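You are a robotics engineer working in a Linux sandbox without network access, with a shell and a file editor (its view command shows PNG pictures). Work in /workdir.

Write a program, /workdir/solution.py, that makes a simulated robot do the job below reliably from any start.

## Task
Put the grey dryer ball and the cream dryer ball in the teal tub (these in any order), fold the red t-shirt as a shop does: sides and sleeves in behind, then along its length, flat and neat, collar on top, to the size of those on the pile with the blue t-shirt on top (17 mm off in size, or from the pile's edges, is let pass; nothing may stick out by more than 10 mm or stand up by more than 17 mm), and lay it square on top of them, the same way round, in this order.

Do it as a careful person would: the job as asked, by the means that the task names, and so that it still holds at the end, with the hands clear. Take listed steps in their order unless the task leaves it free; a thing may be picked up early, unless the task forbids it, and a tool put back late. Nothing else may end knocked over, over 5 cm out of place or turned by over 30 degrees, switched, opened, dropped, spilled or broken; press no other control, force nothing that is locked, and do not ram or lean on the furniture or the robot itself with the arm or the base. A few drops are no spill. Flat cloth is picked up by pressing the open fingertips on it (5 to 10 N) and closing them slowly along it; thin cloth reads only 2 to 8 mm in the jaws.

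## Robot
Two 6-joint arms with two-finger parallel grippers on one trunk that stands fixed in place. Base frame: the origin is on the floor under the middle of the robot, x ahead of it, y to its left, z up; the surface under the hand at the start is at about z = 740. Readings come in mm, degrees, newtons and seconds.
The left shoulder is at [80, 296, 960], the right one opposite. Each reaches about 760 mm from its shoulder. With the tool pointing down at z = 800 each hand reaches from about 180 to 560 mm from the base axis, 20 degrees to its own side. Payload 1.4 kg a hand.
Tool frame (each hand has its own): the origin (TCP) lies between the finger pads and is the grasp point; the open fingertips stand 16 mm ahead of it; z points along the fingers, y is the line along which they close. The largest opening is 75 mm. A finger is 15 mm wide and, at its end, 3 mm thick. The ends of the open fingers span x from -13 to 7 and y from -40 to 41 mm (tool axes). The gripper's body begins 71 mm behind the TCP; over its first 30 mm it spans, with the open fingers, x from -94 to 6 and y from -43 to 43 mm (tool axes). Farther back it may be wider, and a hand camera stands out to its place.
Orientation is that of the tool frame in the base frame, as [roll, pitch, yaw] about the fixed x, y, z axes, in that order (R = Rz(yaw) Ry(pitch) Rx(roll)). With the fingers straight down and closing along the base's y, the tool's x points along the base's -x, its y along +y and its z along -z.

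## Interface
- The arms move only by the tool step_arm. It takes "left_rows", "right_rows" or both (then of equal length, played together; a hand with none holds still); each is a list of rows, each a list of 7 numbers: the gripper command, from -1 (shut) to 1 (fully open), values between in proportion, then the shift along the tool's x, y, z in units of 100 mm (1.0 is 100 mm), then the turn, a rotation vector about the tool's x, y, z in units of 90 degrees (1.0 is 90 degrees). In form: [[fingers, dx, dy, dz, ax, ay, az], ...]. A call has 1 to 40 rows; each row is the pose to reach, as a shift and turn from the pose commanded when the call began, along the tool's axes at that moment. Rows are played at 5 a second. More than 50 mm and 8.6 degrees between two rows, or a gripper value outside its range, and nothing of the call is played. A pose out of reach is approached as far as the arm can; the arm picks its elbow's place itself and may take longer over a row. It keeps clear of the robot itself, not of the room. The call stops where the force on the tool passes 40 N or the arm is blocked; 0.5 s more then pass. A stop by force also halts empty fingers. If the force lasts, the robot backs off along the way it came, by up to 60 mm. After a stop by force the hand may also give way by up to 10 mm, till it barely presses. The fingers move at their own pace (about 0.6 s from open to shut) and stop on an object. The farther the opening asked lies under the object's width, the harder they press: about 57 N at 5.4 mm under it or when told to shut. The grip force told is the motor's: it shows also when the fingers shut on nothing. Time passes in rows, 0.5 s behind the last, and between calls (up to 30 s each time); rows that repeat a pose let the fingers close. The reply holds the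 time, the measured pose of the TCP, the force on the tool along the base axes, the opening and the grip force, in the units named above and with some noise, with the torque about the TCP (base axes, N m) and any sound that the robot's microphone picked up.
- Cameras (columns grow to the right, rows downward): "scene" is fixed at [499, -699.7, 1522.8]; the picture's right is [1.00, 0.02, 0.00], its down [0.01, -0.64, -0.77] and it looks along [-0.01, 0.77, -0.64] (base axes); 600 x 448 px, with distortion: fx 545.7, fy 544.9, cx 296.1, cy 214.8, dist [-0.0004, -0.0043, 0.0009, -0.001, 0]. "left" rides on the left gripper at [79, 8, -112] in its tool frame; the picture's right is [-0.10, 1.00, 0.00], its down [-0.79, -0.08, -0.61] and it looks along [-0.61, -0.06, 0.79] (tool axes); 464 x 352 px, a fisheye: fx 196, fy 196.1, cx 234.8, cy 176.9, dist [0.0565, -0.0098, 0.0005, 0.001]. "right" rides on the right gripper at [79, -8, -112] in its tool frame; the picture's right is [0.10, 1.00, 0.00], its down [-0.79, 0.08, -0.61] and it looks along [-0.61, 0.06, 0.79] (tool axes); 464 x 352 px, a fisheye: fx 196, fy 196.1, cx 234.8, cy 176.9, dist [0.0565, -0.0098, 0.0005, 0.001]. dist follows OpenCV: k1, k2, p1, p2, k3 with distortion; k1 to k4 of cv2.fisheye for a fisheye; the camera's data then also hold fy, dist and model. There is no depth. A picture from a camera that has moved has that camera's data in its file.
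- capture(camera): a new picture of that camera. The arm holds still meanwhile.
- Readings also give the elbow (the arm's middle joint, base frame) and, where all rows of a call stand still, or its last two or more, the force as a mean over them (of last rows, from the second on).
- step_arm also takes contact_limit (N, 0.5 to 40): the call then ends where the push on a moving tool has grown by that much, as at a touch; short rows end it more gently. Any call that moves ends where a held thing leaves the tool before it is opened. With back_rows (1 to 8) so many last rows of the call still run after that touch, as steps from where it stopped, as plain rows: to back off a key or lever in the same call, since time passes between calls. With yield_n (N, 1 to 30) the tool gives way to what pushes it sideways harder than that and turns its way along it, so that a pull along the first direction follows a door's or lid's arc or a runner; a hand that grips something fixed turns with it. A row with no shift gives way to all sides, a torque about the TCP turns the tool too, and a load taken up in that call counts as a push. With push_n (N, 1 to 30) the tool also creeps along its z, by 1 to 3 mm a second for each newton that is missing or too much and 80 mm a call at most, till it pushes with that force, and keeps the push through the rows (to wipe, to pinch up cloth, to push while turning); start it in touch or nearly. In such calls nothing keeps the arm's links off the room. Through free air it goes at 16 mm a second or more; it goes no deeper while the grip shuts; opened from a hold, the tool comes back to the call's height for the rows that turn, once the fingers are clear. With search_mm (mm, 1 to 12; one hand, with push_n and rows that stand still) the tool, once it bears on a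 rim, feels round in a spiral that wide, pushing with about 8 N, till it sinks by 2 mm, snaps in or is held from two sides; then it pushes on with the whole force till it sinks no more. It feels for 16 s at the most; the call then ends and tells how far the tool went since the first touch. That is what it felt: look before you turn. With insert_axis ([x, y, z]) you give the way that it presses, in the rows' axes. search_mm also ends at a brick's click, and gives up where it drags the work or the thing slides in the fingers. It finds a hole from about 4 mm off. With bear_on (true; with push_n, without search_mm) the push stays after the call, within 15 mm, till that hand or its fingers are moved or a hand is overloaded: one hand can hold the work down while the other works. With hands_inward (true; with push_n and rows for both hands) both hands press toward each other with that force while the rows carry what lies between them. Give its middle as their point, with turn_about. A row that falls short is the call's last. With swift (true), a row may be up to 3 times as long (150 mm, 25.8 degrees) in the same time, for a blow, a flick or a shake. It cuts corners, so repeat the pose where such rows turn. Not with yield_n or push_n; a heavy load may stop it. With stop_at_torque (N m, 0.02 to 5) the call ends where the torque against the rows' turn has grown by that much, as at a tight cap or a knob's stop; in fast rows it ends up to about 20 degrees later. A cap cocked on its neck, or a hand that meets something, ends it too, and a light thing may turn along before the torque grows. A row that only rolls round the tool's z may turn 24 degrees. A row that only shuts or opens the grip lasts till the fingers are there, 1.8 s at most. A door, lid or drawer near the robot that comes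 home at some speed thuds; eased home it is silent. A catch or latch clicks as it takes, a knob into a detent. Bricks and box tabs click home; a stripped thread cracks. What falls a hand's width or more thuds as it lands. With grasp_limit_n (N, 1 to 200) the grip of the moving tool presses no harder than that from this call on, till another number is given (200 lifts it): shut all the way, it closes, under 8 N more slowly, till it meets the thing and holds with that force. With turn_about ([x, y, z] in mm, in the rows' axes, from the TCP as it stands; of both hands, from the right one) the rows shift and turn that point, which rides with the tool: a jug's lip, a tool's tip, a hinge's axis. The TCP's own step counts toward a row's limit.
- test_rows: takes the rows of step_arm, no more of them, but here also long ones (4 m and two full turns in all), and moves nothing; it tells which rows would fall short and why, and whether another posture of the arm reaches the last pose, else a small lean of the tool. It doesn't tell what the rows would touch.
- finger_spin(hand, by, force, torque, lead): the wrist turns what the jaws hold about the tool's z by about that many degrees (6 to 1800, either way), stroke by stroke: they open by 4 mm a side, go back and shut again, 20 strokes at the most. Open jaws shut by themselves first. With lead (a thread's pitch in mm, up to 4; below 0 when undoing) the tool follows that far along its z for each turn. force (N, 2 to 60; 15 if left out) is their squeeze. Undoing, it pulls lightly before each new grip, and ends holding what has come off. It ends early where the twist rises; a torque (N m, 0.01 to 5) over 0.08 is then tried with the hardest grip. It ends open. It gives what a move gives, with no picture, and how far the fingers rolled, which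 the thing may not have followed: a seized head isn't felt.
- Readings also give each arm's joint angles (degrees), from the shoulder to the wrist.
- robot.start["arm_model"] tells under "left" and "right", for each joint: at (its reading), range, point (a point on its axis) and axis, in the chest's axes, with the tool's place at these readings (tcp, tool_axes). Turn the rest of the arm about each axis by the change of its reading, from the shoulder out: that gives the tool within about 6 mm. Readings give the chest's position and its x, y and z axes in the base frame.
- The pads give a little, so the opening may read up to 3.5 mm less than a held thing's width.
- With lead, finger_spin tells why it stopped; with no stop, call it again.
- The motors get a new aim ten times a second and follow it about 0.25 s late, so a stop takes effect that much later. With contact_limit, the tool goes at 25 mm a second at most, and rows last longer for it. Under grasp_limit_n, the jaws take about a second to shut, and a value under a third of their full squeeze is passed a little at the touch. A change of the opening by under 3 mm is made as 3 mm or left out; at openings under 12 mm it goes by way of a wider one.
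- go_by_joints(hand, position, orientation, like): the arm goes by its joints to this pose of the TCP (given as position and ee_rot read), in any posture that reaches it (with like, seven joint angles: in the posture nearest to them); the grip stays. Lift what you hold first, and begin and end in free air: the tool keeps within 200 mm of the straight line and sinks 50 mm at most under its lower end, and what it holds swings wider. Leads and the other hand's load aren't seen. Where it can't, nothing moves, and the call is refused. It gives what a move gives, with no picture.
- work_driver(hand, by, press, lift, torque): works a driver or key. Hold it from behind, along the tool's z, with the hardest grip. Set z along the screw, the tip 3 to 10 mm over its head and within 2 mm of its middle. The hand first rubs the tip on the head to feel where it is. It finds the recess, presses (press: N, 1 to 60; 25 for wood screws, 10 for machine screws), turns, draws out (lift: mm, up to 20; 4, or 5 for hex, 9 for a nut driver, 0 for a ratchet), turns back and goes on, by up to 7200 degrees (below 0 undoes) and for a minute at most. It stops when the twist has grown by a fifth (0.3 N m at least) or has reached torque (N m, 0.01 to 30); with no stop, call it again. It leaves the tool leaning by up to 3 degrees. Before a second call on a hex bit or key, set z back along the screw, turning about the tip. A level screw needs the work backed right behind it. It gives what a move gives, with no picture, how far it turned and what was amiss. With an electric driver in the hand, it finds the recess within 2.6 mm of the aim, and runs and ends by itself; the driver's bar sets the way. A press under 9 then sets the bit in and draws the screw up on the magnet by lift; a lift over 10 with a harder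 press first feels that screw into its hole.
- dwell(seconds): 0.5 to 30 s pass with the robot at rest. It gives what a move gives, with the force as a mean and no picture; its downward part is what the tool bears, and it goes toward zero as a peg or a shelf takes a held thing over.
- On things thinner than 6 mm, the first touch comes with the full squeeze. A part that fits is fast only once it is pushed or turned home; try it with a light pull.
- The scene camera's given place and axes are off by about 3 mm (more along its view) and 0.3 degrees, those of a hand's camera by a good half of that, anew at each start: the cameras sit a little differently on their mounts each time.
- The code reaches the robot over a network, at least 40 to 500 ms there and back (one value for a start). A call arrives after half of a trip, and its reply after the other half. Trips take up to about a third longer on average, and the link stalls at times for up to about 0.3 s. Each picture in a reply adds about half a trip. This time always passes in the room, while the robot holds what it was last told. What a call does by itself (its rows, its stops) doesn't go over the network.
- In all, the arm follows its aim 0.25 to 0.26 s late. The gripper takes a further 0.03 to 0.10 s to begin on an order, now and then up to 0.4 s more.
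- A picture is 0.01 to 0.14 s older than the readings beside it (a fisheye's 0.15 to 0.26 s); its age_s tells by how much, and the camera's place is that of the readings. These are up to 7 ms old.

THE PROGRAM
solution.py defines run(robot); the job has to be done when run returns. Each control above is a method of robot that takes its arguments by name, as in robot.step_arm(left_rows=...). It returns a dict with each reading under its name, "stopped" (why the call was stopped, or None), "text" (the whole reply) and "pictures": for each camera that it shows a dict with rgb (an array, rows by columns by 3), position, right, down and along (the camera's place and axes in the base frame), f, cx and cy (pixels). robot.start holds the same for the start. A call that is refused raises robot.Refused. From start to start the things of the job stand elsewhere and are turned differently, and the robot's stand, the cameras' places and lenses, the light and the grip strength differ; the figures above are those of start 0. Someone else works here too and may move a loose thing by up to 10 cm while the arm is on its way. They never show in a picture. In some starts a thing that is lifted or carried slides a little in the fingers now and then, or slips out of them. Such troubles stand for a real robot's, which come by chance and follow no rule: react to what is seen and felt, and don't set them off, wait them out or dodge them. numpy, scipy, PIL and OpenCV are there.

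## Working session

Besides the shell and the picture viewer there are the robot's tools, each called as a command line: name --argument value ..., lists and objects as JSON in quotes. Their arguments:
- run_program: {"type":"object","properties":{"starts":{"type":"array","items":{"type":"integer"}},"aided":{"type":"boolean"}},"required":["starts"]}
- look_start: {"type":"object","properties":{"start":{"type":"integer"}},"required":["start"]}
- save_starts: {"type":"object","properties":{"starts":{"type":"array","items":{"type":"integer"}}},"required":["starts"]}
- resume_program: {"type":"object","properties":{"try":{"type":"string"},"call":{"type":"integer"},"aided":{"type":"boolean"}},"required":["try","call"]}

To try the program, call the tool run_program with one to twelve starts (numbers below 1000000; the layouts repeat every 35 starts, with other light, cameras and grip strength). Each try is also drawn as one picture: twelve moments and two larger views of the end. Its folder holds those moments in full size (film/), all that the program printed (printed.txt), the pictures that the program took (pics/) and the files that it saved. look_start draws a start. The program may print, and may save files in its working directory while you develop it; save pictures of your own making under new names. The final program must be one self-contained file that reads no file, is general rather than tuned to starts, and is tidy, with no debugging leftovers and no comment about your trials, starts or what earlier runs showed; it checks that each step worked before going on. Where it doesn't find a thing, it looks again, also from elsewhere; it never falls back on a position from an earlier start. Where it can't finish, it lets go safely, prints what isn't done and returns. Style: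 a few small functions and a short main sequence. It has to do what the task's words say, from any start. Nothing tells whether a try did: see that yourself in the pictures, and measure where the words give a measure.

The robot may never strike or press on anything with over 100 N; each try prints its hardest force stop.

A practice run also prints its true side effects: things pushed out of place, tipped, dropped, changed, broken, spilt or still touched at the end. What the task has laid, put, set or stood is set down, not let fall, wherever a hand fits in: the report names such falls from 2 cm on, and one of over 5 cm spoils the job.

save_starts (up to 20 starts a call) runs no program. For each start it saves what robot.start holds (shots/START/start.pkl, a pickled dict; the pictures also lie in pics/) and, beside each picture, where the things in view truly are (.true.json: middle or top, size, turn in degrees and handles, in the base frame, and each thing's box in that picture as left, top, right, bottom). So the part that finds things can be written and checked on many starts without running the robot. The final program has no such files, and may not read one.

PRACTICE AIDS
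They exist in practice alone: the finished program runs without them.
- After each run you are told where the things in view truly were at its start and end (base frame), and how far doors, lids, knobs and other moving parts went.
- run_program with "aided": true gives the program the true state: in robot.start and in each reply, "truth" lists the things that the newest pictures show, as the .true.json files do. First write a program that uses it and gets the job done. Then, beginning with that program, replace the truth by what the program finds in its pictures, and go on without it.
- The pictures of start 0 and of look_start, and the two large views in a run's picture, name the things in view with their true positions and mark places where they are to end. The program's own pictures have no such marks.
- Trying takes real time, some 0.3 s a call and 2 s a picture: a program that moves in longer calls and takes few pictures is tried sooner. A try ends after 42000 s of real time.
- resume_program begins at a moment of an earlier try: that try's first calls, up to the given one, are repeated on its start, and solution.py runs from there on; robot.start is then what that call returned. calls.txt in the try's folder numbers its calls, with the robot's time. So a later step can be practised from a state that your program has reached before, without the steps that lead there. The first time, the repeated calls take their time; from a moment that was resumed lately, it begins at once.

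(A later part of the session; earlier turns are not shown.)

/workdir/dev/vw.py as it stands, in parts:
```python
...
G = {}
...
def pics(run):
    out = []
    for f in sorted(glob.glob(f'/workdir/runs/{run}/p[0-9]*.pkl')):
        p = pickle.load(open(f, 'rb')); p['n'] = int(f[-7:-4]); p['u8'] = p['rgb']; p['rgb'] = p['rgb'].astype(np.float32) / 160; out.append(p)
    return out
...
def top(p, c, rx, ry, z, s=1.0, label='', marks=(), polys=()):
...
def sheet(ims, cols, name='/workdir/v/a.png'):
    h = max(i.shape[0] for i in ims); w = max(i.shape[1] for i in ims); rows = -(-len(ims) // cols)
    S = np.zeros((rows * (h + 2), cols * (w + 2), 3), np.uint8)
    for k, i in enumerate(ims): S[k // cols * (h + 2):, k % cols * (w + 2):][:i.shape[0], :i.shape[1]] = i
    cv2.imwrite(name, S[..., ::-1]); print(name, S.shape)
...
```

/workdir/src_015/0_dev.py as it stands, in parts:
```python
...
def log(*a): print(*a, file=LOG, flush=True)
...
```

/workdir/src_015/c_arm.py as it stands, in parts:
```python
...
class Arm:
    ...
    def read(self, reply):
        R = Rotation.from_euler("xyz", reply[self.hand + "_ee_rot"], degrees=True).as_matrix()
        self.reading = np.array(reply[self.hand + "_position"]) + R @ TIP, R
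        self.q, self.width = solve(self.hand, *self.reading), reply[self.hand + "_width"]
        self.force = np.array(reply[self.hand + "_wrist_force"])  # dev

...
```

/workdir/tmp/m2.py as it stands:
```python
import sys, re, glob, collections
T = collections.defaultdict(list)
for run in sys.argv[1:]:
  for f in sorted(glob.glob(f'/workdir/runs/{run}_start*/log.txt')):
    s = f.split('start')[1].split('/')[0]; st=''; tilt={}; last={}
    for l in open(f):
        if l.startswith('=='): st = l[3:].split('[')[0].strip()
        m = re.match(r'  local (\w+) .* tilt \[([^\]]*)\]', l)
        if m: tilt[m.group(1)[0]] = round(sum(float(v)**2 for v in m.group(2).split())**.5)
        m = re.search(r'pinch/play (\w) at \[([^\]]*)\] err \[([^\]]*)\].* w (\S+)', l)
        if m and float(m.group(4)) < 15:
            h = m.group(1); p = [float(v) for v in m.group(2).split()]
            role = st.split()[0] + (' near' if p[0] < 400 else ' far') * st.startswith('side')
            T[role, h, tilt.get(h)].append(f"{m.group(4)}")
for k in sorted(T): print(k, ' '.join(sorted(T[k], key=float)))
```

```bash
cd /workdir; for s in 177 178 179 180 183 184 187 188 190 191 196 201; do echo "--- $s $(grep -h '^V ' runs/015_start$s/log.txt | sed 's/} {.*/}/')"; grep -h "TEXT\|TROUBLE" runs/015_start$s/log.txt | cut -c1-200; sed -n '/== length/,$p' runs/015_start$s/log.txt | grep "^  hem\|^  packet\|^  OFF\|^==" | sed 's/  */ /g' | cut -c1-110 | tr '\n' '|' | sed 's/|== /\n/g'; echo; done
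```

```text
--- 177 V 2 {'slant': 60, 'press': 2.5}
TROUBLE the folded shirt does not match the pile's edges
== length [395.8|2370]| hem [668.5 8.4 178.3] strip [682.4 10.7 178.9] back 53.35238559149798| packet [419. 23.9 -4. ] [203.7 193.9] tips [ -1.7 216. -98.3 99. ]
behind [439.5|3207]| packet [ 434.9 -369.9 1.6] [205.3 196.4] tips [ -2.2 214.8 -100.2 100.5]| OFF [2.9 1.1 0.4]
draw [459.9|3728]| packet [ 175.3 -370.9 -2.7] [205.2 192.2] tips [ -5. 212.7 -98.7 98.2]| OFF [-4.7 -2.8 -3.9]
square [476.9|4154]| packet [ 175.4 -370.7 -2.8] [204.7 192.1] tips [ -4.9 212.4 -98.9 98.1]| OFF [-4.6 -2.7 -4. ]| packet [ 175.7 -371. -2.7] [204.5 192.4] tips [ -4.4 211.7 -98.7 98.7]| OFF [-4.3 -3. -3.9]| packet [ 175.7 -371.4 -2.5] [204.6 192.6] tips [ -4.6 212.3 -98.5 98.6]| OFF [-4.3 -3. -3.7]|
--- 178 V 3 {'slant': 24, 'press': 6}
  TEXT travel/play ['right hand out of reach, approached as far as the arm can: row 1 (row 1: the arm would meet the other arm; short by 7.0 mm and 1.0 degrees)']
  TEXT travel/play ['right hand out of reach, approached as far as the arm can: row 1 (row 1: the arm would meet the other arm; short by 4.0 mm and 1.0 degrees)']
  TEXT travel/play ['right hand out of reach, approached as far as the arm can: row 1 (row 1: the arm would meet the other arm; short by 5.0 mm and 1.0 degrees)']
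  TEXT pinch/play ['right hand out of reach, approached as far as the arm can: row 1 (row 1: the arm would meet the other arm; short by 13.0 mm and 1.0 degrees)']
  TEXT travel/play ['right hand out of reach, approached as far as the arm can: row 1 (row 1: the arm would meet the other arm; short by 12.0 mm and 1.0 degrees)']
  TEXT travel/play ['right hand out of reach, approached as far as the arm can: row 1 (row 1: the arm would meet the other arm; short by 8.0 mm and 1.0 degrees)']
  TEXT travel/play ['right hand out of reach, approached as far as the arm can: row 1 (row 1: the arm would meet the other arm; short by 8.0 mm and 1.0 degrees)']
  TEXT pinch/play ['right hand out of reach, approached as far as the arm can: row 1 (row 1: the arm would meet the other arm; short by 7.0 mm and 1.0 degrees)']
  TEXT travel/play ['right hand out of reach, approached as far as the arm can: row 1 (row 1: the arm would meet the other arm; short by 17.0 mm and 0.0 degrees)']
  TEXT travel/play ['right hand out of reach, approached as far as the arm can: row 1 (row 1: the arm would meet the other arm; short by 9.0 mm and 1.0 degrees)']
  TEXT travel/play ['right hand out of reach, approached as far as the arm can: row 1 (row 1: the arm would meet the other arm; short by 11.0 mm and 1.0 degrees)']
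  TEXT pinch/play ['right hand out of reach, approached as far as the arm can: row 1 (row 1: the arm would meet the other arm; short by 9.0 mm and 1.0 degrees)']
TROUBLE the cloth could not be pinched
  TEXT go/play ["stopped in row 1 (left hand): the force on the tool changed by as much as was asked; the commanded pose now lies on the row's line, as far along as the tool got"]

--- 179 V 4 {'cap': 90, 'press': 4, 'press_yaw': -90}
  TEXT travel/play ["left hand out of reach, approached as far as the arm can: row 11 (row 11: the arm would meet the robot's body; short by 3.0 mm and 0.0 degrees)"]
  TEXT travel/play ['right hand out of reach, approached as far as the arm can: row 1 (row 1: the arm would meet the other arm; short by 8.0 mm and 1.0 degrees)']
  TEXT travel/play ['right hand out of reach, approached as far as the arm can: row 1 (row 1: the arm would meet the other arm; short by 7.0 mm and 1.0 degrees)']
  TEXT travel/play ['right hand out of reach, approached as far as the arm can: row 1 (row 1: the arm would meet the other arm; short by 9.0 mm and 1.0 degrees)']
  TEXT pinch/play ['right hand out of reach, approached as far as the arm can: row 1 (row 1: the arm would meet the other arm; short by 17.0 mm and 1.0 degrees)']
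  TEXT carry/play ['stopped in row 4 (right hand): the held thing left the tool; the commanded pose is now the measured one']
TROUBLE the folded shirt does not match the pile's edges
== length [339.2|2421]| hem [667. -6.1 184.3] strip [690.4 -13.8 183.1] back 60.41156373197299| packet [424.6 -43.1 8. ] [203.1 197. ] tips [ -2.8 212.8 -107.1 105.3]
behind [370.0|3189]| packet [ 438.4 -346.5 0.9] [200.9 204.2] tips [ -2.3 214.7 -108.9 108.8]| OFF [12.9 13. -1.9]| packet [ 437.3 -349.8 1.7] [201.9 203.1] tips [ -2.5 215.5 -108.2 108.5]| OFF [11.7 11.2 -1.1]| packet [ 436.4 -352.6 2.6] [201.6 202.1] tips [ -2.7 215.7 -108.2 108.6]| OFF [10.7 10.1 -0.3]
draw [410.5|3902]| packet [ 183.5 -374.5 4.4] [202.6 195.2] tips [ -3.6 214.2 -105.3 104.2]| OFF [7.3 4.2 1.6]
square [428.4|4216]| packet [ 181.9 -374.6 4.2] [202.6 195.2] tips [ -4.3 213.7 -105.2 104. ]| OFF [5.7 3.9 1.4]| packet [ 181.4 -374.2 4.7] [203.6 194.8] tips [ -3.8 214.9 -105.3 103.6]| OFF [5.2 5.3 1.9]|
--- 180 V 5 {'cap': 130, 'press': 2.5, 'press_yaw': -90}
TROUBLE the folded shirt does not match the pile's edges
== length [339.1|2322]| hem [663.2 22.1 175.4] strip [664.6 23.5 176.3] back 50.056648211340416| packet [399.6 51.5 -6.6] [206.1 187.6] tips [ -1.8 217.7 -95.6 96.5]
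behind [378.2|2865]| packet [ 424.5 -248.3 4.3] [206.1 183. ] tips [ -2.9 217.5 -94. 95.2]| OFF [-5.7 7.4 -0.1]
draw [397.1|3462]| packet [ 179.5 -275. 2.9] [202.5 185.3] tips [ -3.7 211.3 -94.6 95.4]| OFF [ 0.5 -3. -1.6]
square [412.2|3931]| packet [ 177. -276. 3.1] [205. 185.5] tips [ -2.3 213.4 -94.6 95.7]| OFF [-2.1 -3.4 -1.3]|
--- 183 V 8 {'slant': 60, 'spread': 11, 'press': 6, 'press_yaw': -90}
TROUBLE the folded shirt does not match the pile's edges
== length [315.8|2202]| hem [663.6 2.2 178.8] strip [677.1 2.9 179.3] back 47.80836046779348| packet [409.9 4.8 -2. ] [201.9 191.7] tips [ -2.2 209.9 -97.8 97.8]
behind [354.2|2620]| packet [ 431.2 -331.8 1.9] [204.1 192.3] tips [ -2.4 215.1 -98.1 97.5]| OFF [7.4 9.3 0.2]| packet [ 428.8 -334.7 1.7] [203.1 191.8] tips [ -2.1 214.1 -97.9 97.4]| OFF [4.9 6. 0. ]
draw [382.0|3447]| packet [ 170.5 -350.7 2.8] [204.3 190.5] tips [ -1.9 213. -97.2 97.2]| OFF [-2.7 -0. 1.1]
square [398.8|3917]| packet [ 166.7 -350. 3. ] [205. 189.5] tips [ -1.8 213.4 -96.7 96.7]| OFF [-6.5 1. 1.2]| packet [ 170.6 -350.6 2.8] [205.1 190.1] tips [ -1.9 213.7 -97.1 97. ]| OFF [-2.6 -0. 1.1]|
--- 184 V 9 {'slant': 24, 'spread': 11, 'press': 4}
TROUBLE the folded shirt does not match the pile's edges
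== length [307.9|2153]| hem [666.1 4.2 178.4] strip [686.1 6.5 179.9] back 60.856955346036614| packet [401.7 6.8 -1.4] [205.3 192.3] tips [ -1.3 217.7 -100.9 98.9]
behind [344.2|2569]| packet [ 492.4 -330.5 1.7] [204.2 191.5] tips [ -2.1 218.3 -100.4 99.7]| OFF [ 7.6 -1.7 -0.8]
draw [361.8|3122]| packet [ 225.3 -340.5 -0.7] [206.6 192.3] tips [ -4.7 214.8 -102.1 101. ]| OFF [-8.1 -4.8 -3.1]
square [373.8|3756]| packet [ 226.7 -340.8 -1.1] [206.1 192.2] tips [ -4.3 214.3 -101.8 101.3]| OFF [-6.9 -5.9 -3.5]| packet [ 227.6 -340.9 -0.7] [205.6 191. ] tips [ -4.6 214.1 -100.7 100.1]| OFF [-5.9 -5.2 -3.1]|
--- 187 V 12 {'back_x': 240, 'press': 2.5, 'twist': 3}
TROUBLE the folded shirt does not match the pile's edges
== length [342.9|2482]| hem [698.1 16.6 182.5] strip [709.5 15.9 181.8] back 66.4998926176795| packet [433.4 1.4 4.6] [205.4 187.5] tips [ -0.9 218.1 -99.9 97.9]
behind [381.0|3369]| packet [ 547.5 -299.3 3.1] [205.6 188.3] tips [ -1.1 218.2 -99. 99.3]| OFF [15.2 -2.1 0.2]| packet [ 554. -298.8 3.1] [205.5 188.4] tips [ -1.1 217.6 -98.6 99. ]| OFF [21.7 -1.9 0.3]| packet [ 556.7 -297.5 2.7] [205.6 188.3] tips [ -1.2 217.4 -98.5 98.9]| OFF [24.5 -1.4 -0.1]
draw [420.6|4016]| packet [ 282.3 -308.7 0.6] [207.8 187.9] tips [ -1.5 209.6 -98.5 99.2]| OFF [ 2.1 -3.2 -2.3]
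square [432.8|4298]| packet [ 281.9 -309.5 0. ] [207.9 188.5] tips [ -1.2 209.2 -98.5 98.9]| OFF [ 1.6 -5.1 -2.8]| packet [ 281.9 -309.6 0.1] [207.9 188.5] tips [ -1.3 209.4 -98.6 98.9]| OFF [ 1.6 -5. -2.7]|
--- 188 V 13 {'slant': 24, 'cap': 90, 'press': 6, 'twist': 3}
TROUBLE the folded shirt does not match the pile's edges
== length [354.5|2343]| hem [673.2 -1.7 181.1] strip [685.3 -1.6 181.3] back 66.1925708726273| packet [410.9 -10.7 2.9] [202. 187.4] tips [ -1.4 213.3 -98.5 95.7]
behind [385.9|2846]| packet [ 441.4 -430. 5.7] [202.9 188.6] tips [ -2.1 214.5 -99.2 95.9]| OFF [4.6 6.8 0.2]
draw [404.6|3506]| packet [ 192.5 -462.8 4.4] [206.8 189.5] tips [ -2.3 215.8 -99.3 96.9]| OFF [ 4.7 -4.5 -1.1]
square [418.0|3998]| packet [ 191.5 -463.5 4.2] [206.8 189.8] tips [ -2.2 216.5 -100.5 96.7]| OFF [ 3.6 -5.5 -1.3]| packet [ 191.5 -463.6 4. ] [207.1 190.1] tips [ -2. 216.5 -100. 96.8]| OFF [ 3.6 -6. -1.5]|
--- 190 V 15 {'bite': 28, 'sweep': 4, 'press': 4, 'twist': 3}
TROUBLE the folded shirt does not match the pile's edges
== length [352.4|2316]| hem [695.7 -3.4 180.9] strip [698.4 -2.8 182.4] back 84.13518446854368| packet [405.9 -12.2 3.8] [201.4 194.1] tips [ -1.7 210.4 -100.2 99.2]
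behind [396.7|3909]| packet [ 549. -425.9 6.3] [199.2 196.8] tips [ -2. 207.6 -101.8 99.8]| OFF [10.7 -0.3 -0.2]
draw [415.0|4188]| packet [ 293.9 -455. 6.4] [204.2 190.9] tips [ -3.1 211.1 -100.2 98.1]| OFF [ 3. -0.2 -0.1]
square [428.2|4417]| packet [ 293.1 -456.9 6.3] [204.7 191.7] tips [ -3.2 211.5 -100.5 98.6]| OFF [ 2. -2.2 -0.2]|
--- 191 V 16 {'slant': 60, 'bite': 28, 'press': 4, 'press_u': 80}
TROUBLE the folded shirt does not match the pile's edges
== length [386.3|2420]| hem [675.8 12.3 178.1] strip [689. 16.3 180.2] back 54.16027314641963| packet [418.6 15.7 -0.4] [205.2 190.2] tips [ -1.6 217.3 -97.1 98.2]
behind [429.2|3322]| packet [ 434.4 -386.8 2.9] [205.5 191.1] tips [ -2.1 215.2 -97. 99.1]| OFF [ 1.5 -0.2 0. ]
draw [449.0|3761]| packet [ 177.2 -401.6 3.2] [205.8 192.9] tips [ -4.5 214.3 -98.1 99.4]| OFF [-3.9 -1.8 0.3]
square [466.0|4195]| packet [ 176.6 -401.6 3. ] [206.1 193.2] tips [ -3.8 213.9 -98.5 99.1]| OFF [-4.5 -2.1 0.2]|
--- 196 V 21 {'land': 22, 'press': 4, 'press_u': 135}
TROUBLE the folded shirt does not match the pile's edges
== length [338.3|2260]| hem [674.9 -4.9 179.1] strip [692.9 -6.4 179.7] back 65.61818542107835| packet [413.4 -7. 0.2] [202.3 188.8] tips [ -0.7 216.7 -96.6 96.5]
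behind [369.1|2647]| packet [ 478.7 -473.1 1.9] [201.1 190.4] tips [ -1.5 216.8 -97.6 97.5]| OFF [4.2 3.9 0. ]
draw [387.6|3416]| packet [ 225. -483.5 -2.8] [200.2 190. ] tips [ -2. 208.1 -99.1 98.5]| OFF [-0. -7.1 -4.7]
square [399.9|3897]| packet [ 224.6 -485. -2.8] [201.1 190.1] tips [ -2.3 210.4 -98.7 97.8]| OFF [-0.5 -8.6 -4.7]| packet [ 224.3 -484.8 -2.6] [201.4 189.1] tips [ -2. 210.7 -97.3 97.7]| OFF [-0.7 -8.1 -4.5]| packet [ 224.1 -484.3 -2.6] [201.3 188.7] tips [ -2. 212. -97.4 97.7]| OFF [-1. -7.5 -4.5]|
--- 201 V 26 {'slant': 24, 'land': 40, 'press': 8}
TROUBLE the folded shirt does not match the pile's edges
== length [368.2|2338]| hem [676.4 14.9 179.5] strip [689.6 17.4 180.6] back 61.771965728860664| packet [410.1 17.4 -0.5] [206.3 193.5] tips [ -1. 217.8 -99.5 99.5]
behind [408.6|2994]| packet [ 490.8 -423.5 0.2] [207. 197.] tips [ -1.7 218.2 -102.9 101.7]| OFF [ 8. 0.3 -0.3]
draw [427.9|3640]| packet [ 233.9 -423.4 -3.8] [205.3 192.7] tips [ -3.6 213.5 -98.2 99.2]| OFF [ 3.8 -5. -4.3]
square [442.0|4043]| packet [ 233.3 -424.4 -3.9] [205.3 193. ] tips [ -3. 214.2 -98.2 99.3]| OFF [ 3.2 -6.3 -4.4]| packet [ 232.9 -424.1 -3.8] [205.2 192.4] tips [ -2.5 213.4 -97.6 99. ]| OFF [ 2.8 -5.9 -4.4]| packet [ 233.4 -423.6 -3.9] [205.2 191.8] tips [ -2.6 213.4 -97.7 98.7]| OFF [ 3.2 -5.5 -4.4]|
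```

```bash
cd /workdir; sed -n '/== side 2/,$p' runs/015_start178/log.txt | grep -v TEXT | cut -c1-150 | head -50; echo; sed -n '/== side 2/,/== centre/p' runs/015_start179/log.txt | grep -v TEXT | cut -c1-150; grep -h "^FIX" runs/015_start17[89]/log.txt; sed -i 's/for k in sorted(T):/for k in sorted(T, key=str):/' tmp/m2.py; python tmp/m2.py 015
```

```text
== side 2 [189.8|826]
[194.4|836] travel/play r at [577.2 -58.1 815.8] err [-0.8  1.9  0.8] rot [0.1 0.  0.1] F [-4.7 -0.7  1.6] w 74.9
[197.8|845] travel/play l at [303.7  59.7 813.5] err [ 0.6 -0.3 -1.5] rot [0.5 0.2 0. ] F [ 0.7 -0.2  2.4] w 75.0
[201.9|993] slide/play r at [ 578.9 -101.7  811.5] err [-1.   2.3 -3.5] rot [0.2 0.7 0.5] F [ 4.1  2.2 -2.1] w 74.9
[201.9|993] slide/play l at [306.6 -33.4 813.2] err [ 1.7  0.6 -1.8] rot [ 0.1 -0.3  0.5] F [ 3.3 -4.6 -1.6] w 75.0
[206.0|1002] travel/play l at [269.6 448.5 960. ] err [-0.4 -1.5 -0. ] rot [-0.5 -0.   0.2] F [-0.2  0.4 -1.1] w 75.0
[208.8|1008] travel/play r at [444.1 -58.  932.2] err [0.2 1.3 3.3] rot [0.4 0.2 0.1] F [4.3 3.3 1.3] w 74.9
  pic 40 right find_shirt side 2
  cloth [237.  -57.7   1.2] 1236
TRUTH side 2 {}
[214.8|1022] travel/play r at [ 271.5 -451.2  960.6] err [ 1.5 -1.2  0.6] rot [-0.3  0.4 -0. ] F [ 1.8 -1.4  2.5] w 74.9
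[217.8|1029] travel/play l at [567.9 199.  788.1] err [-0.8 -1.3  2.1] rot [-0.4  0.1 -0.2] F [-2.2 -0.1 -0.5] w 29.5
[221.9|1037] travel/play r at [252.4 101.5 789.5] err [2.7 1.4 3.5] rot [ 0.2 -0.4 -0.3] F [0.3 0.4 0.1] w 29.8
  pic 41 left pinch side 2
  local left [ 2.6 -3.1  0. ] 180 tilt [-2. -0. -0.] True
  pic 42 right pinch side 2
  local right [-0.1 -3.4  0. ] 156 tilt [-2. -0. -0.] True
[223.9|1059] pinch/play l at [569.7 196.7 745.2] err [-1.5 -0.5  4.2] rot [-0.4  0.5  0.1] F [ 2.1 -0.8  6.8] w 29.5
[223.9|1059] pinch/play r at [252.5 100.  748.7] err [2.9 3.3 7.7] rot [ 0.7 -0.7 -0.2] F [2.1 2.6 8.3] w 29.8
[225.7|1106] pinch/play l at [571.6 176.5 745.8] err [ 1.6 -5.2  4.8] rot [-1.5 -0.3 -0.2] F [-3.7  3.   6.5] w 1.9
[225.7|1106] pinch/play r at [251.1  85.3 749.5] err [-1.7  0.3  8.5] rot [-0.1  0.5  0.3] F [-0.2  2.1  7.4] w 0.0
  held {'left': array([335.4, 235.5])}
[226.9|1148] pinch/play r at [250.9  94.4 751.5] err [-1.7 -1.8 10.5] rot [-0.4  0.9 -0.2] F [-3.4 -6.7  4.1] w 22.0
[228.3|1225] travel/play r at [248.4 100.1 767.3] err [-1.3  0.1 -4.7] rot [ 0.7  0.4 -0. ] F [-4.9 -7.9  1.1] w 29.9
[229.1|1275] travel/play r at [248.5 100.2 767.4] err [-1.2  0.2 -4.6] rot [ 0.7  0.4 -0. ] F [-1.8 -3.4  0.8] w 29.9
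[230.0|1318] travel/play r at [248.5 100.2 767.4] err [-1.2  0.2 -4.6] rot [ 0.7  0.4 -0. ] F [-2.3 -3.6  0.4] w 29.9
  pic 43 right pinch side 2
  local right [-0.1 12.1  0. ] 98 tilt [-5.  -0.1 -0. ] True
  OUT OF RANGE right [249.6 112.2 770.5] [58.9 76.9 29.3 84.5  6.3 54.5]
[231.0|1358] pinch/play r at [248.5 100.2 767.4] err [ -1.1 -12.   26.4] rot [ 0.7  0.4 -0. ] F [-2.2 -4.6  0.9] w 29.9
[232.9|1444] pinch/play r at [250.2  88.1 749.6] err [1.3 2.9 8.6] rot [ 0.8 -0.5  0.3] F [1.1 6.1 7.8] w 0.0
  held {'left': array([335.4, 235.5])}
[234.1|1484] pinch/play r at [247.8  93.2 752.2] err [-0.8 -3.3 11.2] rot [-0.3  0.5 -0.2] F [-0.8 -3.6  2.7] w 22.8
[235.5|1522] travel/play r at [249.9  98.4 764.1] err [ 0.1 -1.7 -7.9] rot [ 1.1  0.  -0.3] F [ 0.7 -0.7  1. ] w 29.8
[236.3|1544] travel/play r at [249.9  98.3 764.1] err [ 0.1 -1.8 -7.9] rot [ 1.   0.  -0.3] F [-0.1 -0.8 -0.3] w 29.8
[237.2|1562] travel/play r at [249.8  98.3 764.1] err [ 0.  -1.8 -7.9] rot [ 1.   0.  -0.3] F [ 0.4 -0.7  0.3] w 29.8
  pic 44 right pinch side 2
  local right [-0.7 12.6  0. ] 96 tilt [-7.  -0.1  0. ] False
[238.2|1586] pinch/play r at [249.8  98.3 764. ] err [ 0.  -1.8 23. ] rot [ 1.   0.  -0.3] F [0.1 0.5 0.2] w 29.8
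[240.1|1643] pinch/play r at [253.2  87.9 749. ] err [3.1 4.6 8. ] rot [ 1.  -1.1  0.6] F [2.1 6.6 9.4] w 0.0
  held {'left': array([335.4, 235.5])}
[241.3|1683] pinch/play r at [249.6  91.1 752.8] err [-0.3 -3.4 11.8] rot [-0.6  0.2  0.3] F [-2.9 -5.9  2.9] w 22.9
[242.7|1723] travel/play r at [250.   97.4 761.4] err [  0.2  -2.7 -10.6] rot [ 0.  -0.4  0.4] F [-2.8 -5.3  1.1] w 29.9
[243.5|1747] travel/play r at [250.   97.5 761.4] err [  0.2  -2.6 -10.6] rot [ 0.  -0.4  0.4] F [-2.8 -5.6  1.5] w 29.9
[244.3|1774] travel/play r at [250.   97.5 761.4] err [  0.2  -2.6 -10.6] rot [ 0.  -0.4  0.4] F [-3.5 -5.6  0.8] w 29.9
  pic 45 right pinch side 2
  local right [-1.2 12.5  0. ] 100 tilt [-7.  -0.1  0. ] False
[245.4|1831] pinch/play r at [249.9  97.5 761.3] err [ 0.1 -2.6 20.3] rot [ 0.  -0.4  0.4] F [-2.5 -5.4  0.4] w 29.9
[247.2|1929] pinch/play r at [252.1  90.8 749. ] err [1.9 8.3 8. ] rot [ 1.1 -0.7  0. ] F [ 2.6  4.5 10.2] w 0.0
  held {'left': array([335.4, 235.5])}

== side 2 [197.3|875]
[201.8|887] travel/play r at [575.  -57.1 816.4] err [0.2 1.1 1.4] rot [ 0.2 -0.2  0.2] F [6.5 2.9 0.6] w 75.0
[205.5|896] travel/play l at [299.7  60.9 812.1] err [-0.4  0.9 -2.9] rot [ 0.9 -0.1  0.2] F [-0.1  1.   2.7] w 74.8
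[209.8|1010] slide/play r at [ 580.  -100.5  811.9] err [-1.3  3.4 -3.1] rot [0.1 0.6 0.4] F [-0.7  0.3 -2.2] w 75.0
[209.8|1010] slide/play l at [307.4 -35.8 810.6] err [ 1.2 -1.9 -4.4] rot [ 0.8 -0.1  0.3] F [ 3.8 -4.  -2.5] w 74.8
[213.9|1018] travel/play l at [271.1 447.  960.9] err [ 1.1 -3.   0.9] rot [ 0.2 -0.1  0.1] F [ 0.6  0.1 -1.3] w 74.8
[216.8|1024] travel/play r at [451.1 -54.3 931.2] err [2.3 0.8 0.9] rot [ 0.4  0.1 -0.1] F [8.7 6.5 2. ] w 75.0
  pic 40 right find_shirt side 2
  cloth [236.2 -57.4   0.5] 1202
TRUTH side 2 {}
[222.8|1040] travel/play r at [ 269.1 -450.6  960. ] err [-0.9 -0.6 -0. ] rot [0.1 0.2 0.1] F [-0.1 -0.5 -2.1] w 75.0
[226.1|1047] travel/play l at [574.2 193.8 787.2] err [ 3.3 -2.9  1.2] rot [ 0.2 -0.3 -0.2] F [-0.8  0.7  1.4] w 30.2
[230.2|1055] travel/play r at [248.4  98.4 787.4] err [-2.4 -1.8  1.4] rot [-0.3 -0.3  0.2] F [-3.6 -5.5  0.9] w 29.6
  pic 41 left pinch side 2
  local left [-1.7 -4.3  0. ] 174 tilt [-2. -0.  0.] True
  pic 42 right pinch side 2
  local right [ 0.1 -7.6  0. ] 150 tilt [-2. -0.  0.] True
[232.4|1078] pinch/play l at [570.4 193.  741.2] err [1.2 0.6 0.2] rot [0.3 0.2 0.1] F [-10.2   3.    7. ] w 30.2
[232.4|1078] pinch/play r at [253.4  95.2 743.4] err [2.5 2.6 2.4] rot [ 0.3 -0.7 -0. ] F [-4.1 -5.6  7.2] w 29.6
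[234.1|1130] pinch/play l at [569.7 175.2 741.8] err [-0.8 -2.8  0.8] rot [-0.6  0.7  0.1] F [-11.3   4.3   6.5] w 1.8
[234.1|1130] pinch/play r at [254.   80.7 744.8] err [0.5 0.4 3.8] rot [ 0.1 -0.5  0.1] F [3.2 5.6 5.4] w 1.2
  held {'left': array([338.2, 236.6])}
[235.3|1194] pinch/play r at [252.3  89.9 744.8] err [-1.  -1.6  3.8] rot [-0.2  0.4 -0. ] F [-1.6 -5.1  1.4] w 22.6
[236.2|1240] travel/play r at [251.  100.9 764.8] err [ 0.2  0.6 -7.2] rot [ 1.1  0.3 -0. ] F [ 0.7 -0.4  1.3] w 29.6
[237.1|1286] travel/play r at [250.5 100.5 764.5] err [-0.3  0.3 -7.5] rot [1.  0.4 0. ] F [ 2.4  2.7 -0.4] w 29.6
[238.0|1327] travel/play r at [250.3 100.6 764.6] err [-0.5  0.4 -7.4] rot [1.  0.4 0. ] F [ 1.6  2.3 -0.1] w 29.6
  pic 43 right pinch side 2
  local right [ 0.4 -7.3  0. ] 136 tilt [-5. -0. -0.] True
[239.1|1370] pinch/play r at [250.3 100.5 764.5] err [-1.   7.6 23.5] rot [1.  0.4 0. ] F [2.  2.4 0.3] w 29.6
[240.8|1443] pinch/play r at [253.4  85.8 744.4] err [3.  0.3 3.4] rot [-0.1 -1.6 -0. ] F [2.5 5.3 6.9] w 1.4
  held {'left': array([338.2, 236.6]), 'right': array([ 15.1, 150.1])}
[242.8|1498] carry/play l at [570.3 143.2 789.5] err [ -7.  249.7 -26.9] rot [19.9 17.6  2. ] F [-0.1  0.5  0.6] w 1.8
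[242.8|1498] carry/play r at [255.3  86.2 765. ] err [ -36.4  312.6 -110.9] rot [-20.4  -1.1   0.1] F [-0.1 -0.4 -0.1] w 0.0
[248.3|1615] carry/play l at [ 573.6 -107.9  809.7] err [-3.7 -1.4 -6.6] rot [0.3 0.7 0.1] F [ 3.  -1.9 -2. ] w 23.8
[248.3|1615] carry/play r at [ 291.4 -224.8  878.1] err [-0.3  1.6  2.3] rot [ 0.3  0.2 -0.1] F [-5.6  2.4 -1. ] w 24.0
[250.6|1621] travel/play r at [ 269.3 -447.5  960.9] err [-0.7  2.5  0.9] rot [ 0.3 -0.1 -0.2] F [-1.4  0.8 -2.3] w 24.0
[251.4|1623] travel/play r at [ 269.2 -448.8  961. ] err [-0.8  1.2  1. ] rot [0.  0.1 0.1] F [-2.4  2.7 -2.1] w 24.0
[255.3|1631] travel/play l at [401.2  -4.  926.6] err [ 0.7 -0.9 -2.1] rot [-0.   0.4  0.5] F [ 2.9 -1.4 -0.2] w 74.8
[256.2|1633] travel/play l at [400.7  -3.7 929.2] err [ 0.2 -0.6  0.5] rot [ 0.1  0.1 -0.3] F [ 9.  -8.2  3.2] w 74.8
  pic 44 left find_shirt side 2
  cloth [236.4 -51.   -1.8] 998
TRUTH side 2 {}
  stray (200, 480) 0 [93.7]
  stray (-30, 200) 0 [91.]
== centre [256.2|1635]
FIX {'left': [-0.148, 0.245, -0.121, -4.094, -0.403, -1.667, -17.347, 5.126, 6.113, 0.142, -0.625, -0.109, -0.192, -0.547, 0.044], 'right': [-0.961, 0.792, -0.339, 0.924, 2.626, 1.897, 0.001, -7.615, 5.553, 1.606, -0.008, -0.811, 0.203, -0.391, 0.008]}
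FIX {'left': [-0.274, 0.372, 0.808, 1.226, 2.011, 0.582, 8.434, -3.653, 5.404, 1.911, 0.493, -1.123, -0.352, -0.493, -0.026], 'right': [-0.065, 0.436, -0.499, -6.045, 0.421, 2.415, -28.442, -7.273, 5.023, -0.415, -0.508, -0.111, 0.217, -0.366, 0.07]}
('draw', 'r', 0) 3.5 3.6 3.8 4.0 4.5 6.2 6.2 6.4 7.3 8.4 8.8
('length', 'l', 0) 0.0 2.2 2.2 2.2 2.3 2.4 2.4 2.5 2.6 2.6 2.7
('length', 'l', 3) 0.0
('length', 'l', 6) 2.1
('length', 'r', 0) 2.2 2.2 2.4 2.4 2.5 2.6 2.6 2.8 3.9 4.2 4.3
('side far', 'l', 2) 1.8 1.9 1.9 2.0 2.0 2.1 2.1 2.2 2.2 2.2 2.2 2.3
('side far', 'r', 2) 1.8 1.8 1.9 2.0 2.0 2.0 2.0 2.2 2.2 2.2 2.5 2.6
('side near', 'l', 2) 1.7 1.9 2.0 2.0 2.1 2.1 2.2 2.2 2.2 2.2 2.2 2.2
('side near', 'r', 2) 0.0 0.0 1.2 2.0 2.2 2.3 2.3 2.4 2.4 2.4 2.5 2.6
('side near', 'r', 5) 0.0 1.4 2.2
('side near', 'r', 7) 0.0 0.0
```

```bash
cd /workdir; cat > tmp/s5.py <<'EOF'
"""Per start (no truth): strip before the length fold, packet on the table, packet on the pile."""
import sys, re, numpy as np
sys.path.insert(0,'/workdir/dev')
from vw import *
run, starts = sys.argv[1], sys.argv[2].split(',')
def vec(s): return np.array([float(v) for v in s.split()])
ims=[]
for s in starts:
    P = pics(f'{run}_start{s}'); row=[]; L = open(f'/workdir/runs/{run}_start{s}/log.txt').read()
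    cl = [vec(m) for m in re.findall(r'cloth \[([^\]]*)\]', L)]; pk = [vec(m) for m in re.findall(r'packet \[([^\]]*)\]', L)]
    pile = [vec(m) for m in re.findall(r'PILE \[([^\]]*)\]', L)]
    c=[p for p in P if p['tag']=='find_shirt']
    if c: row.append(top(c[-1],G['place'](cl[-1],[225,0]),255,125,746,0.6,f"{s}"))
    c=list(zip([p for p in P if p['tag']=='measure_packet'], pk))
    for p, f in c[:1]+c[1:][-1:]:
        on = p['stage'] in ('draw', 'square'); polys = [G['place'](pile[-1], G['oblong'](229,189)[:, :2])] if on else []
        row.append(top(p,G['place'](f,[110,0]),153,135,800 if on else 758,1.0,f"{p['stage']}",polys=polys))
    if row: ims.append(np.hstack([r[:305] for r in row]))
sheet(ims,2)
EOF
python tmp/s5.py 015 177,178,179,180,183,184,187,188,190,191,196,201
```

```text
/workdir/v/a.png (1842, 1384, 3)
```

View /workdir/v/a.png

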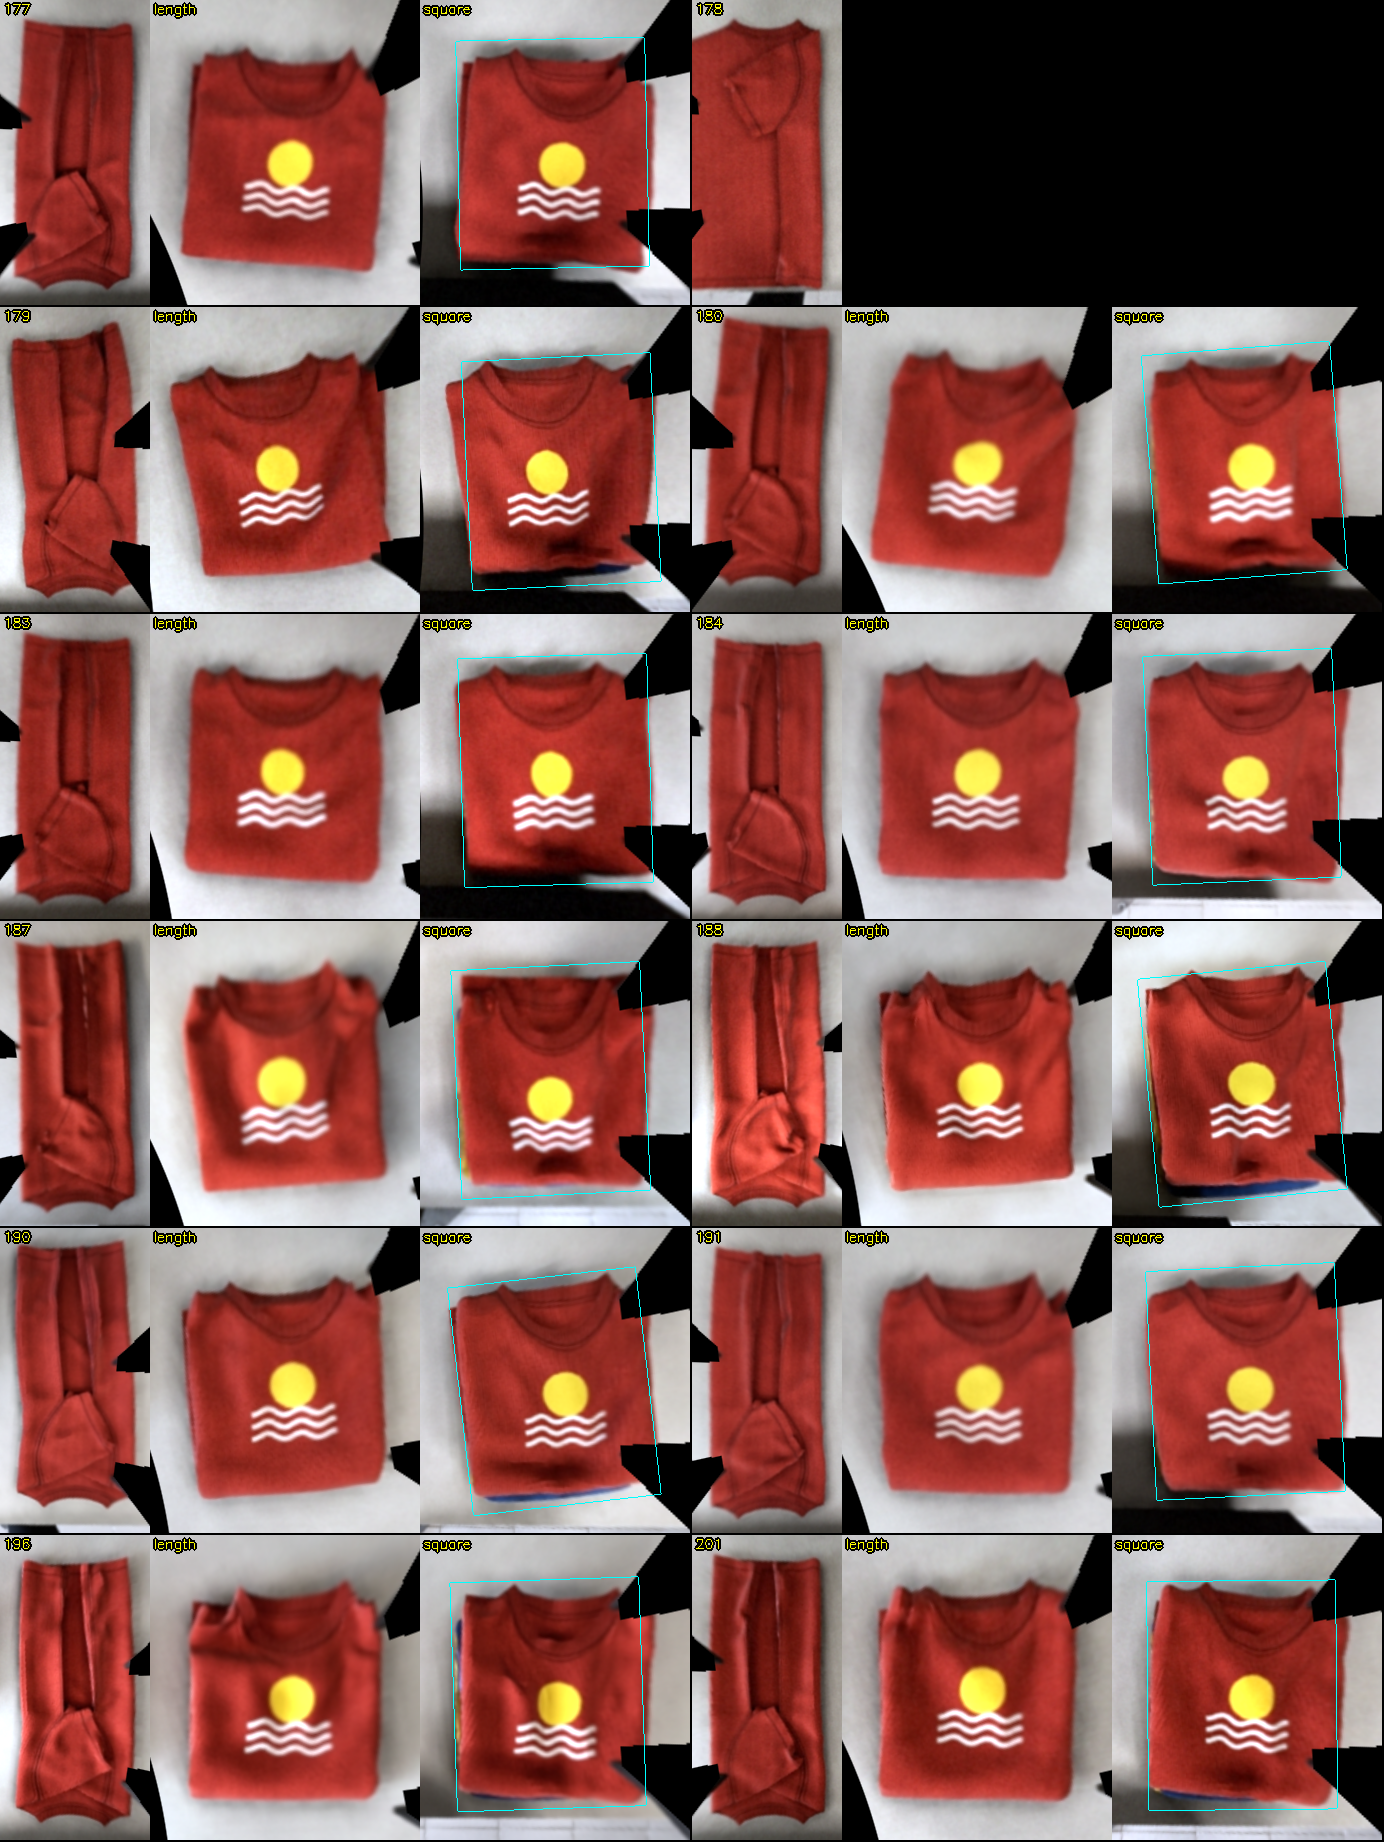

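```bash
cd /workdir; cat > tmp/s6.py <<'EOF'
import sys, re, numpy as np
sys.path.insert(0,'/workdir/dev')
from vw import *
ims=[]
for spec in sys.argv[1:]:
    run, ns = spec.split(':'); P = {p['n']: p for p in pics(run)}
    for n in ns.split(','):
        p = P[int(n)]; im = p['whole'] if 'whole' in p else p['u8']
        im = np.clip(im.astype(float) * 1.25, 0, 255).astype(np.uint8)
        im = cv2.resize(im[70:300, 110:360], None, fx=1.8, fy=1.8, interpolation=cv2.INTER_CUBIC)
        cv2.putText(im, f"{run} {n} {p['camera']}", (3, 15), 0, 0.55, (255, 255, 0), 2); ims.append(im)
sheet(ims, 3)
EOF
python tmp/s6.py 015_start178:42,43,44 015_start179:42,43; grep -l "w 0.0" runs/015*/log.txt; for s in 177 180 183 184 187 188 190 191 196 201; do grep -A9 "pic .* right pinch side" runs/015_start$s/log.txt | grep "pinch/play r at \[2\|local right" | cut -c1-150 | sed "s/^/$s /" | grep -B1 -A0 "play" | grep -v "^--"; done
```

```text
/workdir/v/a.png (832, 1356, 3)
runs/015_start178/log.txt
runs/015_start179/log.txt
runs/015_start187/log.txt
runs/015_start190/log.txt
177   local right [-1.  -4.5  0. ] 154 tilt [-2. -0.  0.] True
177 [232.9|741] pinch/play r at [243.9  94.6 747. ] err [1.8 1.7 6. ] rot [ 0.3 -0.3 -0.2] F [2.  3.8 8.7] w 29.6
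177 [235.0|809] pinch/play r at [243.6  78.8 748.2] err [-0.6 -0.8  7.2] rot [-0.5  0.1  0.2] F [1.9 4.5 6.8] w 2.0
180   local right [-0.7 -2.7  0. ] 156 tilt [-2.  -0.1  0. ] True
180 [244.8|1132] pinch/play r at [250.3  95.7 747.9] err [2.4 1.6 6.9] rot [ 0.1 -0.7 -0.2] F [3.9 6.  9.5] w 30.1
180 [246.6|1206] pinch/play r at [248.   73.7 748.7] err [-2.7 -7.1  7.7] rot [-1.6  0.5  0.4] F [2.1 5.2 7.1] w 2.6
183   local right [ 4.1 -1.7  0. ] 112 tilt [-2. -0.  0.] True
183 [227.9|1086] pinch/play r at [253.1 101.  748. ] err [-0.1  1.   7. ] rot [ 0.5 -0.4  0. ] F [-4.7 -7.   8.8] w 30.2
183 [229.5|1126] pinch/play r at [253.1  84.8 748.8] err [-0.3 -1.2  7.8] rot [-0.   0.   0.3] F [3.9 8.9 6. ] w 2.4
184   local right [ 1.4 -0.6  0. ] 102 tilt [-2.  -0.1  0. ] True
184 [218.9|1038] pinch/play r at [251.7 100.5 744.8] err [2.3 0.4 3.8] rot [ 0.1 -0.6 -0.1] F [4.6 5.5 7.5] w 30.2
184 [220.5|1074] pinch/play r at [251.9  85.  745.3] err [-0.2 -0.5  4.3] rot [-0.4 -0.2  0.3] F [2.7 5.  6.9] w 2.5
187   local right [ 0.8 -8.3  0. ] 146 tilt [-2. -0. -0.] True
187 [246.9|1155] pinch/play r at [256.9  98.1 747.2] err [3.9 4.  6.2] rot [ 1.1 -0.9  0.1] F [-3.5 -2.4  7.1] w 30.5
187 [248.6|1247] pinch/play r at [256.8  84.9 747.3] err [-0.3  1.8  6.3] rot [ 0.1 -0.2  0.1] F [1.9 5.5 5.5] w 0.0
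187 [249.8|1322] pinch/play r at [255.6  90.2 748.7] err [-1.4 -4.1  7.7] rot [-0.5  0.8  0.3] F [ -5.7 -10.    3.5] w 23.0
187   local right [3.  4.4 0. ] 96 tilt [-5.  -0.1  0. ] True
187 [253.1|1456] pinch/play r at [257.8 108.6 747.2] err [2.6 1.8 6.2] rot [ 0.6 -0.3 -0.2] F [-4.9 -8.8 10.8] w 29.7
187 [254.7|1512] pinch/play r at [258.7  99.2 747.6] err [0.8 5.6 6.6] rot [ 1.1 -0.6 -0. ] F [2.8 7.1 7.1] w 2.2
188   local right [ 0.1 -5.2  0. ] 152 tilt [-2.  -0.1 -0. ] True
188 [209.1|700] pinch/play r at [246.5  90.8 746.1] err [1.6 1.4 5.1] rot [ 0.4 -0.6  0.1] F [-0.8 -1.4  8.3] w 29.9
188 [210.8|758] pinch/play r at [247.1  76.1 746.8] err [0.1 0.3 5.8] rot [-0.2 -0.4  0.4] F [2.8 6.3 7.3] w 2.3
190   local right [-0.8  0.2  0. ] 104 tilt [-2. -0. -0.] True
190 [208.7|708] pinch/play r at [258.6  92.3 745. ] err [ 2.5 -0.6  4. ] rot [-0.1 -0.7 -0.2] F [-1.6 -2.1  8.7] w 30.3
190 [210.4|767] pinch/play r at [259.5  77.  745.7] err [ 0.6 -0.3  4.7] rot [-0.6 -0.9  0.5] F [2.8 6.2 7.6] w 2.4
191   local right [-0.2 -2.9  0. ] 102 tilt [-2.  -0.1 -0. ] True
191 [225.1|730] pinch/play r at [245.8  88.6 748.8] err [ 3.7 -0.2  7.8] rot [ 0.  -0.7 -0. ] F [-2.9 -4.4  9.3] w 29.9
191 [227.1|797] pinch/play r at [246.6  74.8 749.8] err [0.1 1.2 8.8] rot [ 0.1 -0.1  0. ] F [1.4 5.7 7.1] w 2.2
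196   local right [-4.2  4.3  0. ] 112 tilt [-2.   0.1 -0. ] True
196 [196.6|662] pinch/play r at [256.6 104.2 745.4] err [ 3.5 -0.8  4.4] rot [-0.1 -0.6 -0.1] F [-4.6 -7.3  9.1] w 30.4
196 [198.3|724] pinch/play r at [255.2  88.9 746.2] err [-0.9 -0.4  5.2] rot [-0.2  0.4  0.4] F [1.3 5.2 5.6] w 2.3
201   local right [-1.4 -2.4  0. ] 156 tilt [-2. -0.  0.] True
201 [213.3|700] pinch/play r at [249.6  99.3 744.8] err [ 1.5 -0.2  3.8] rot [ 0.2 -0.8 -0.2] F [1.5 0.8 7.8] w 30.1
201 [215.2|759] pinch/play r at [249.7  82.9 745.5] err [-0.2 -1.4  4.5] rot [-0.4 -0.1  0.4] F [1.5 6.  5.8] w 2.4
```

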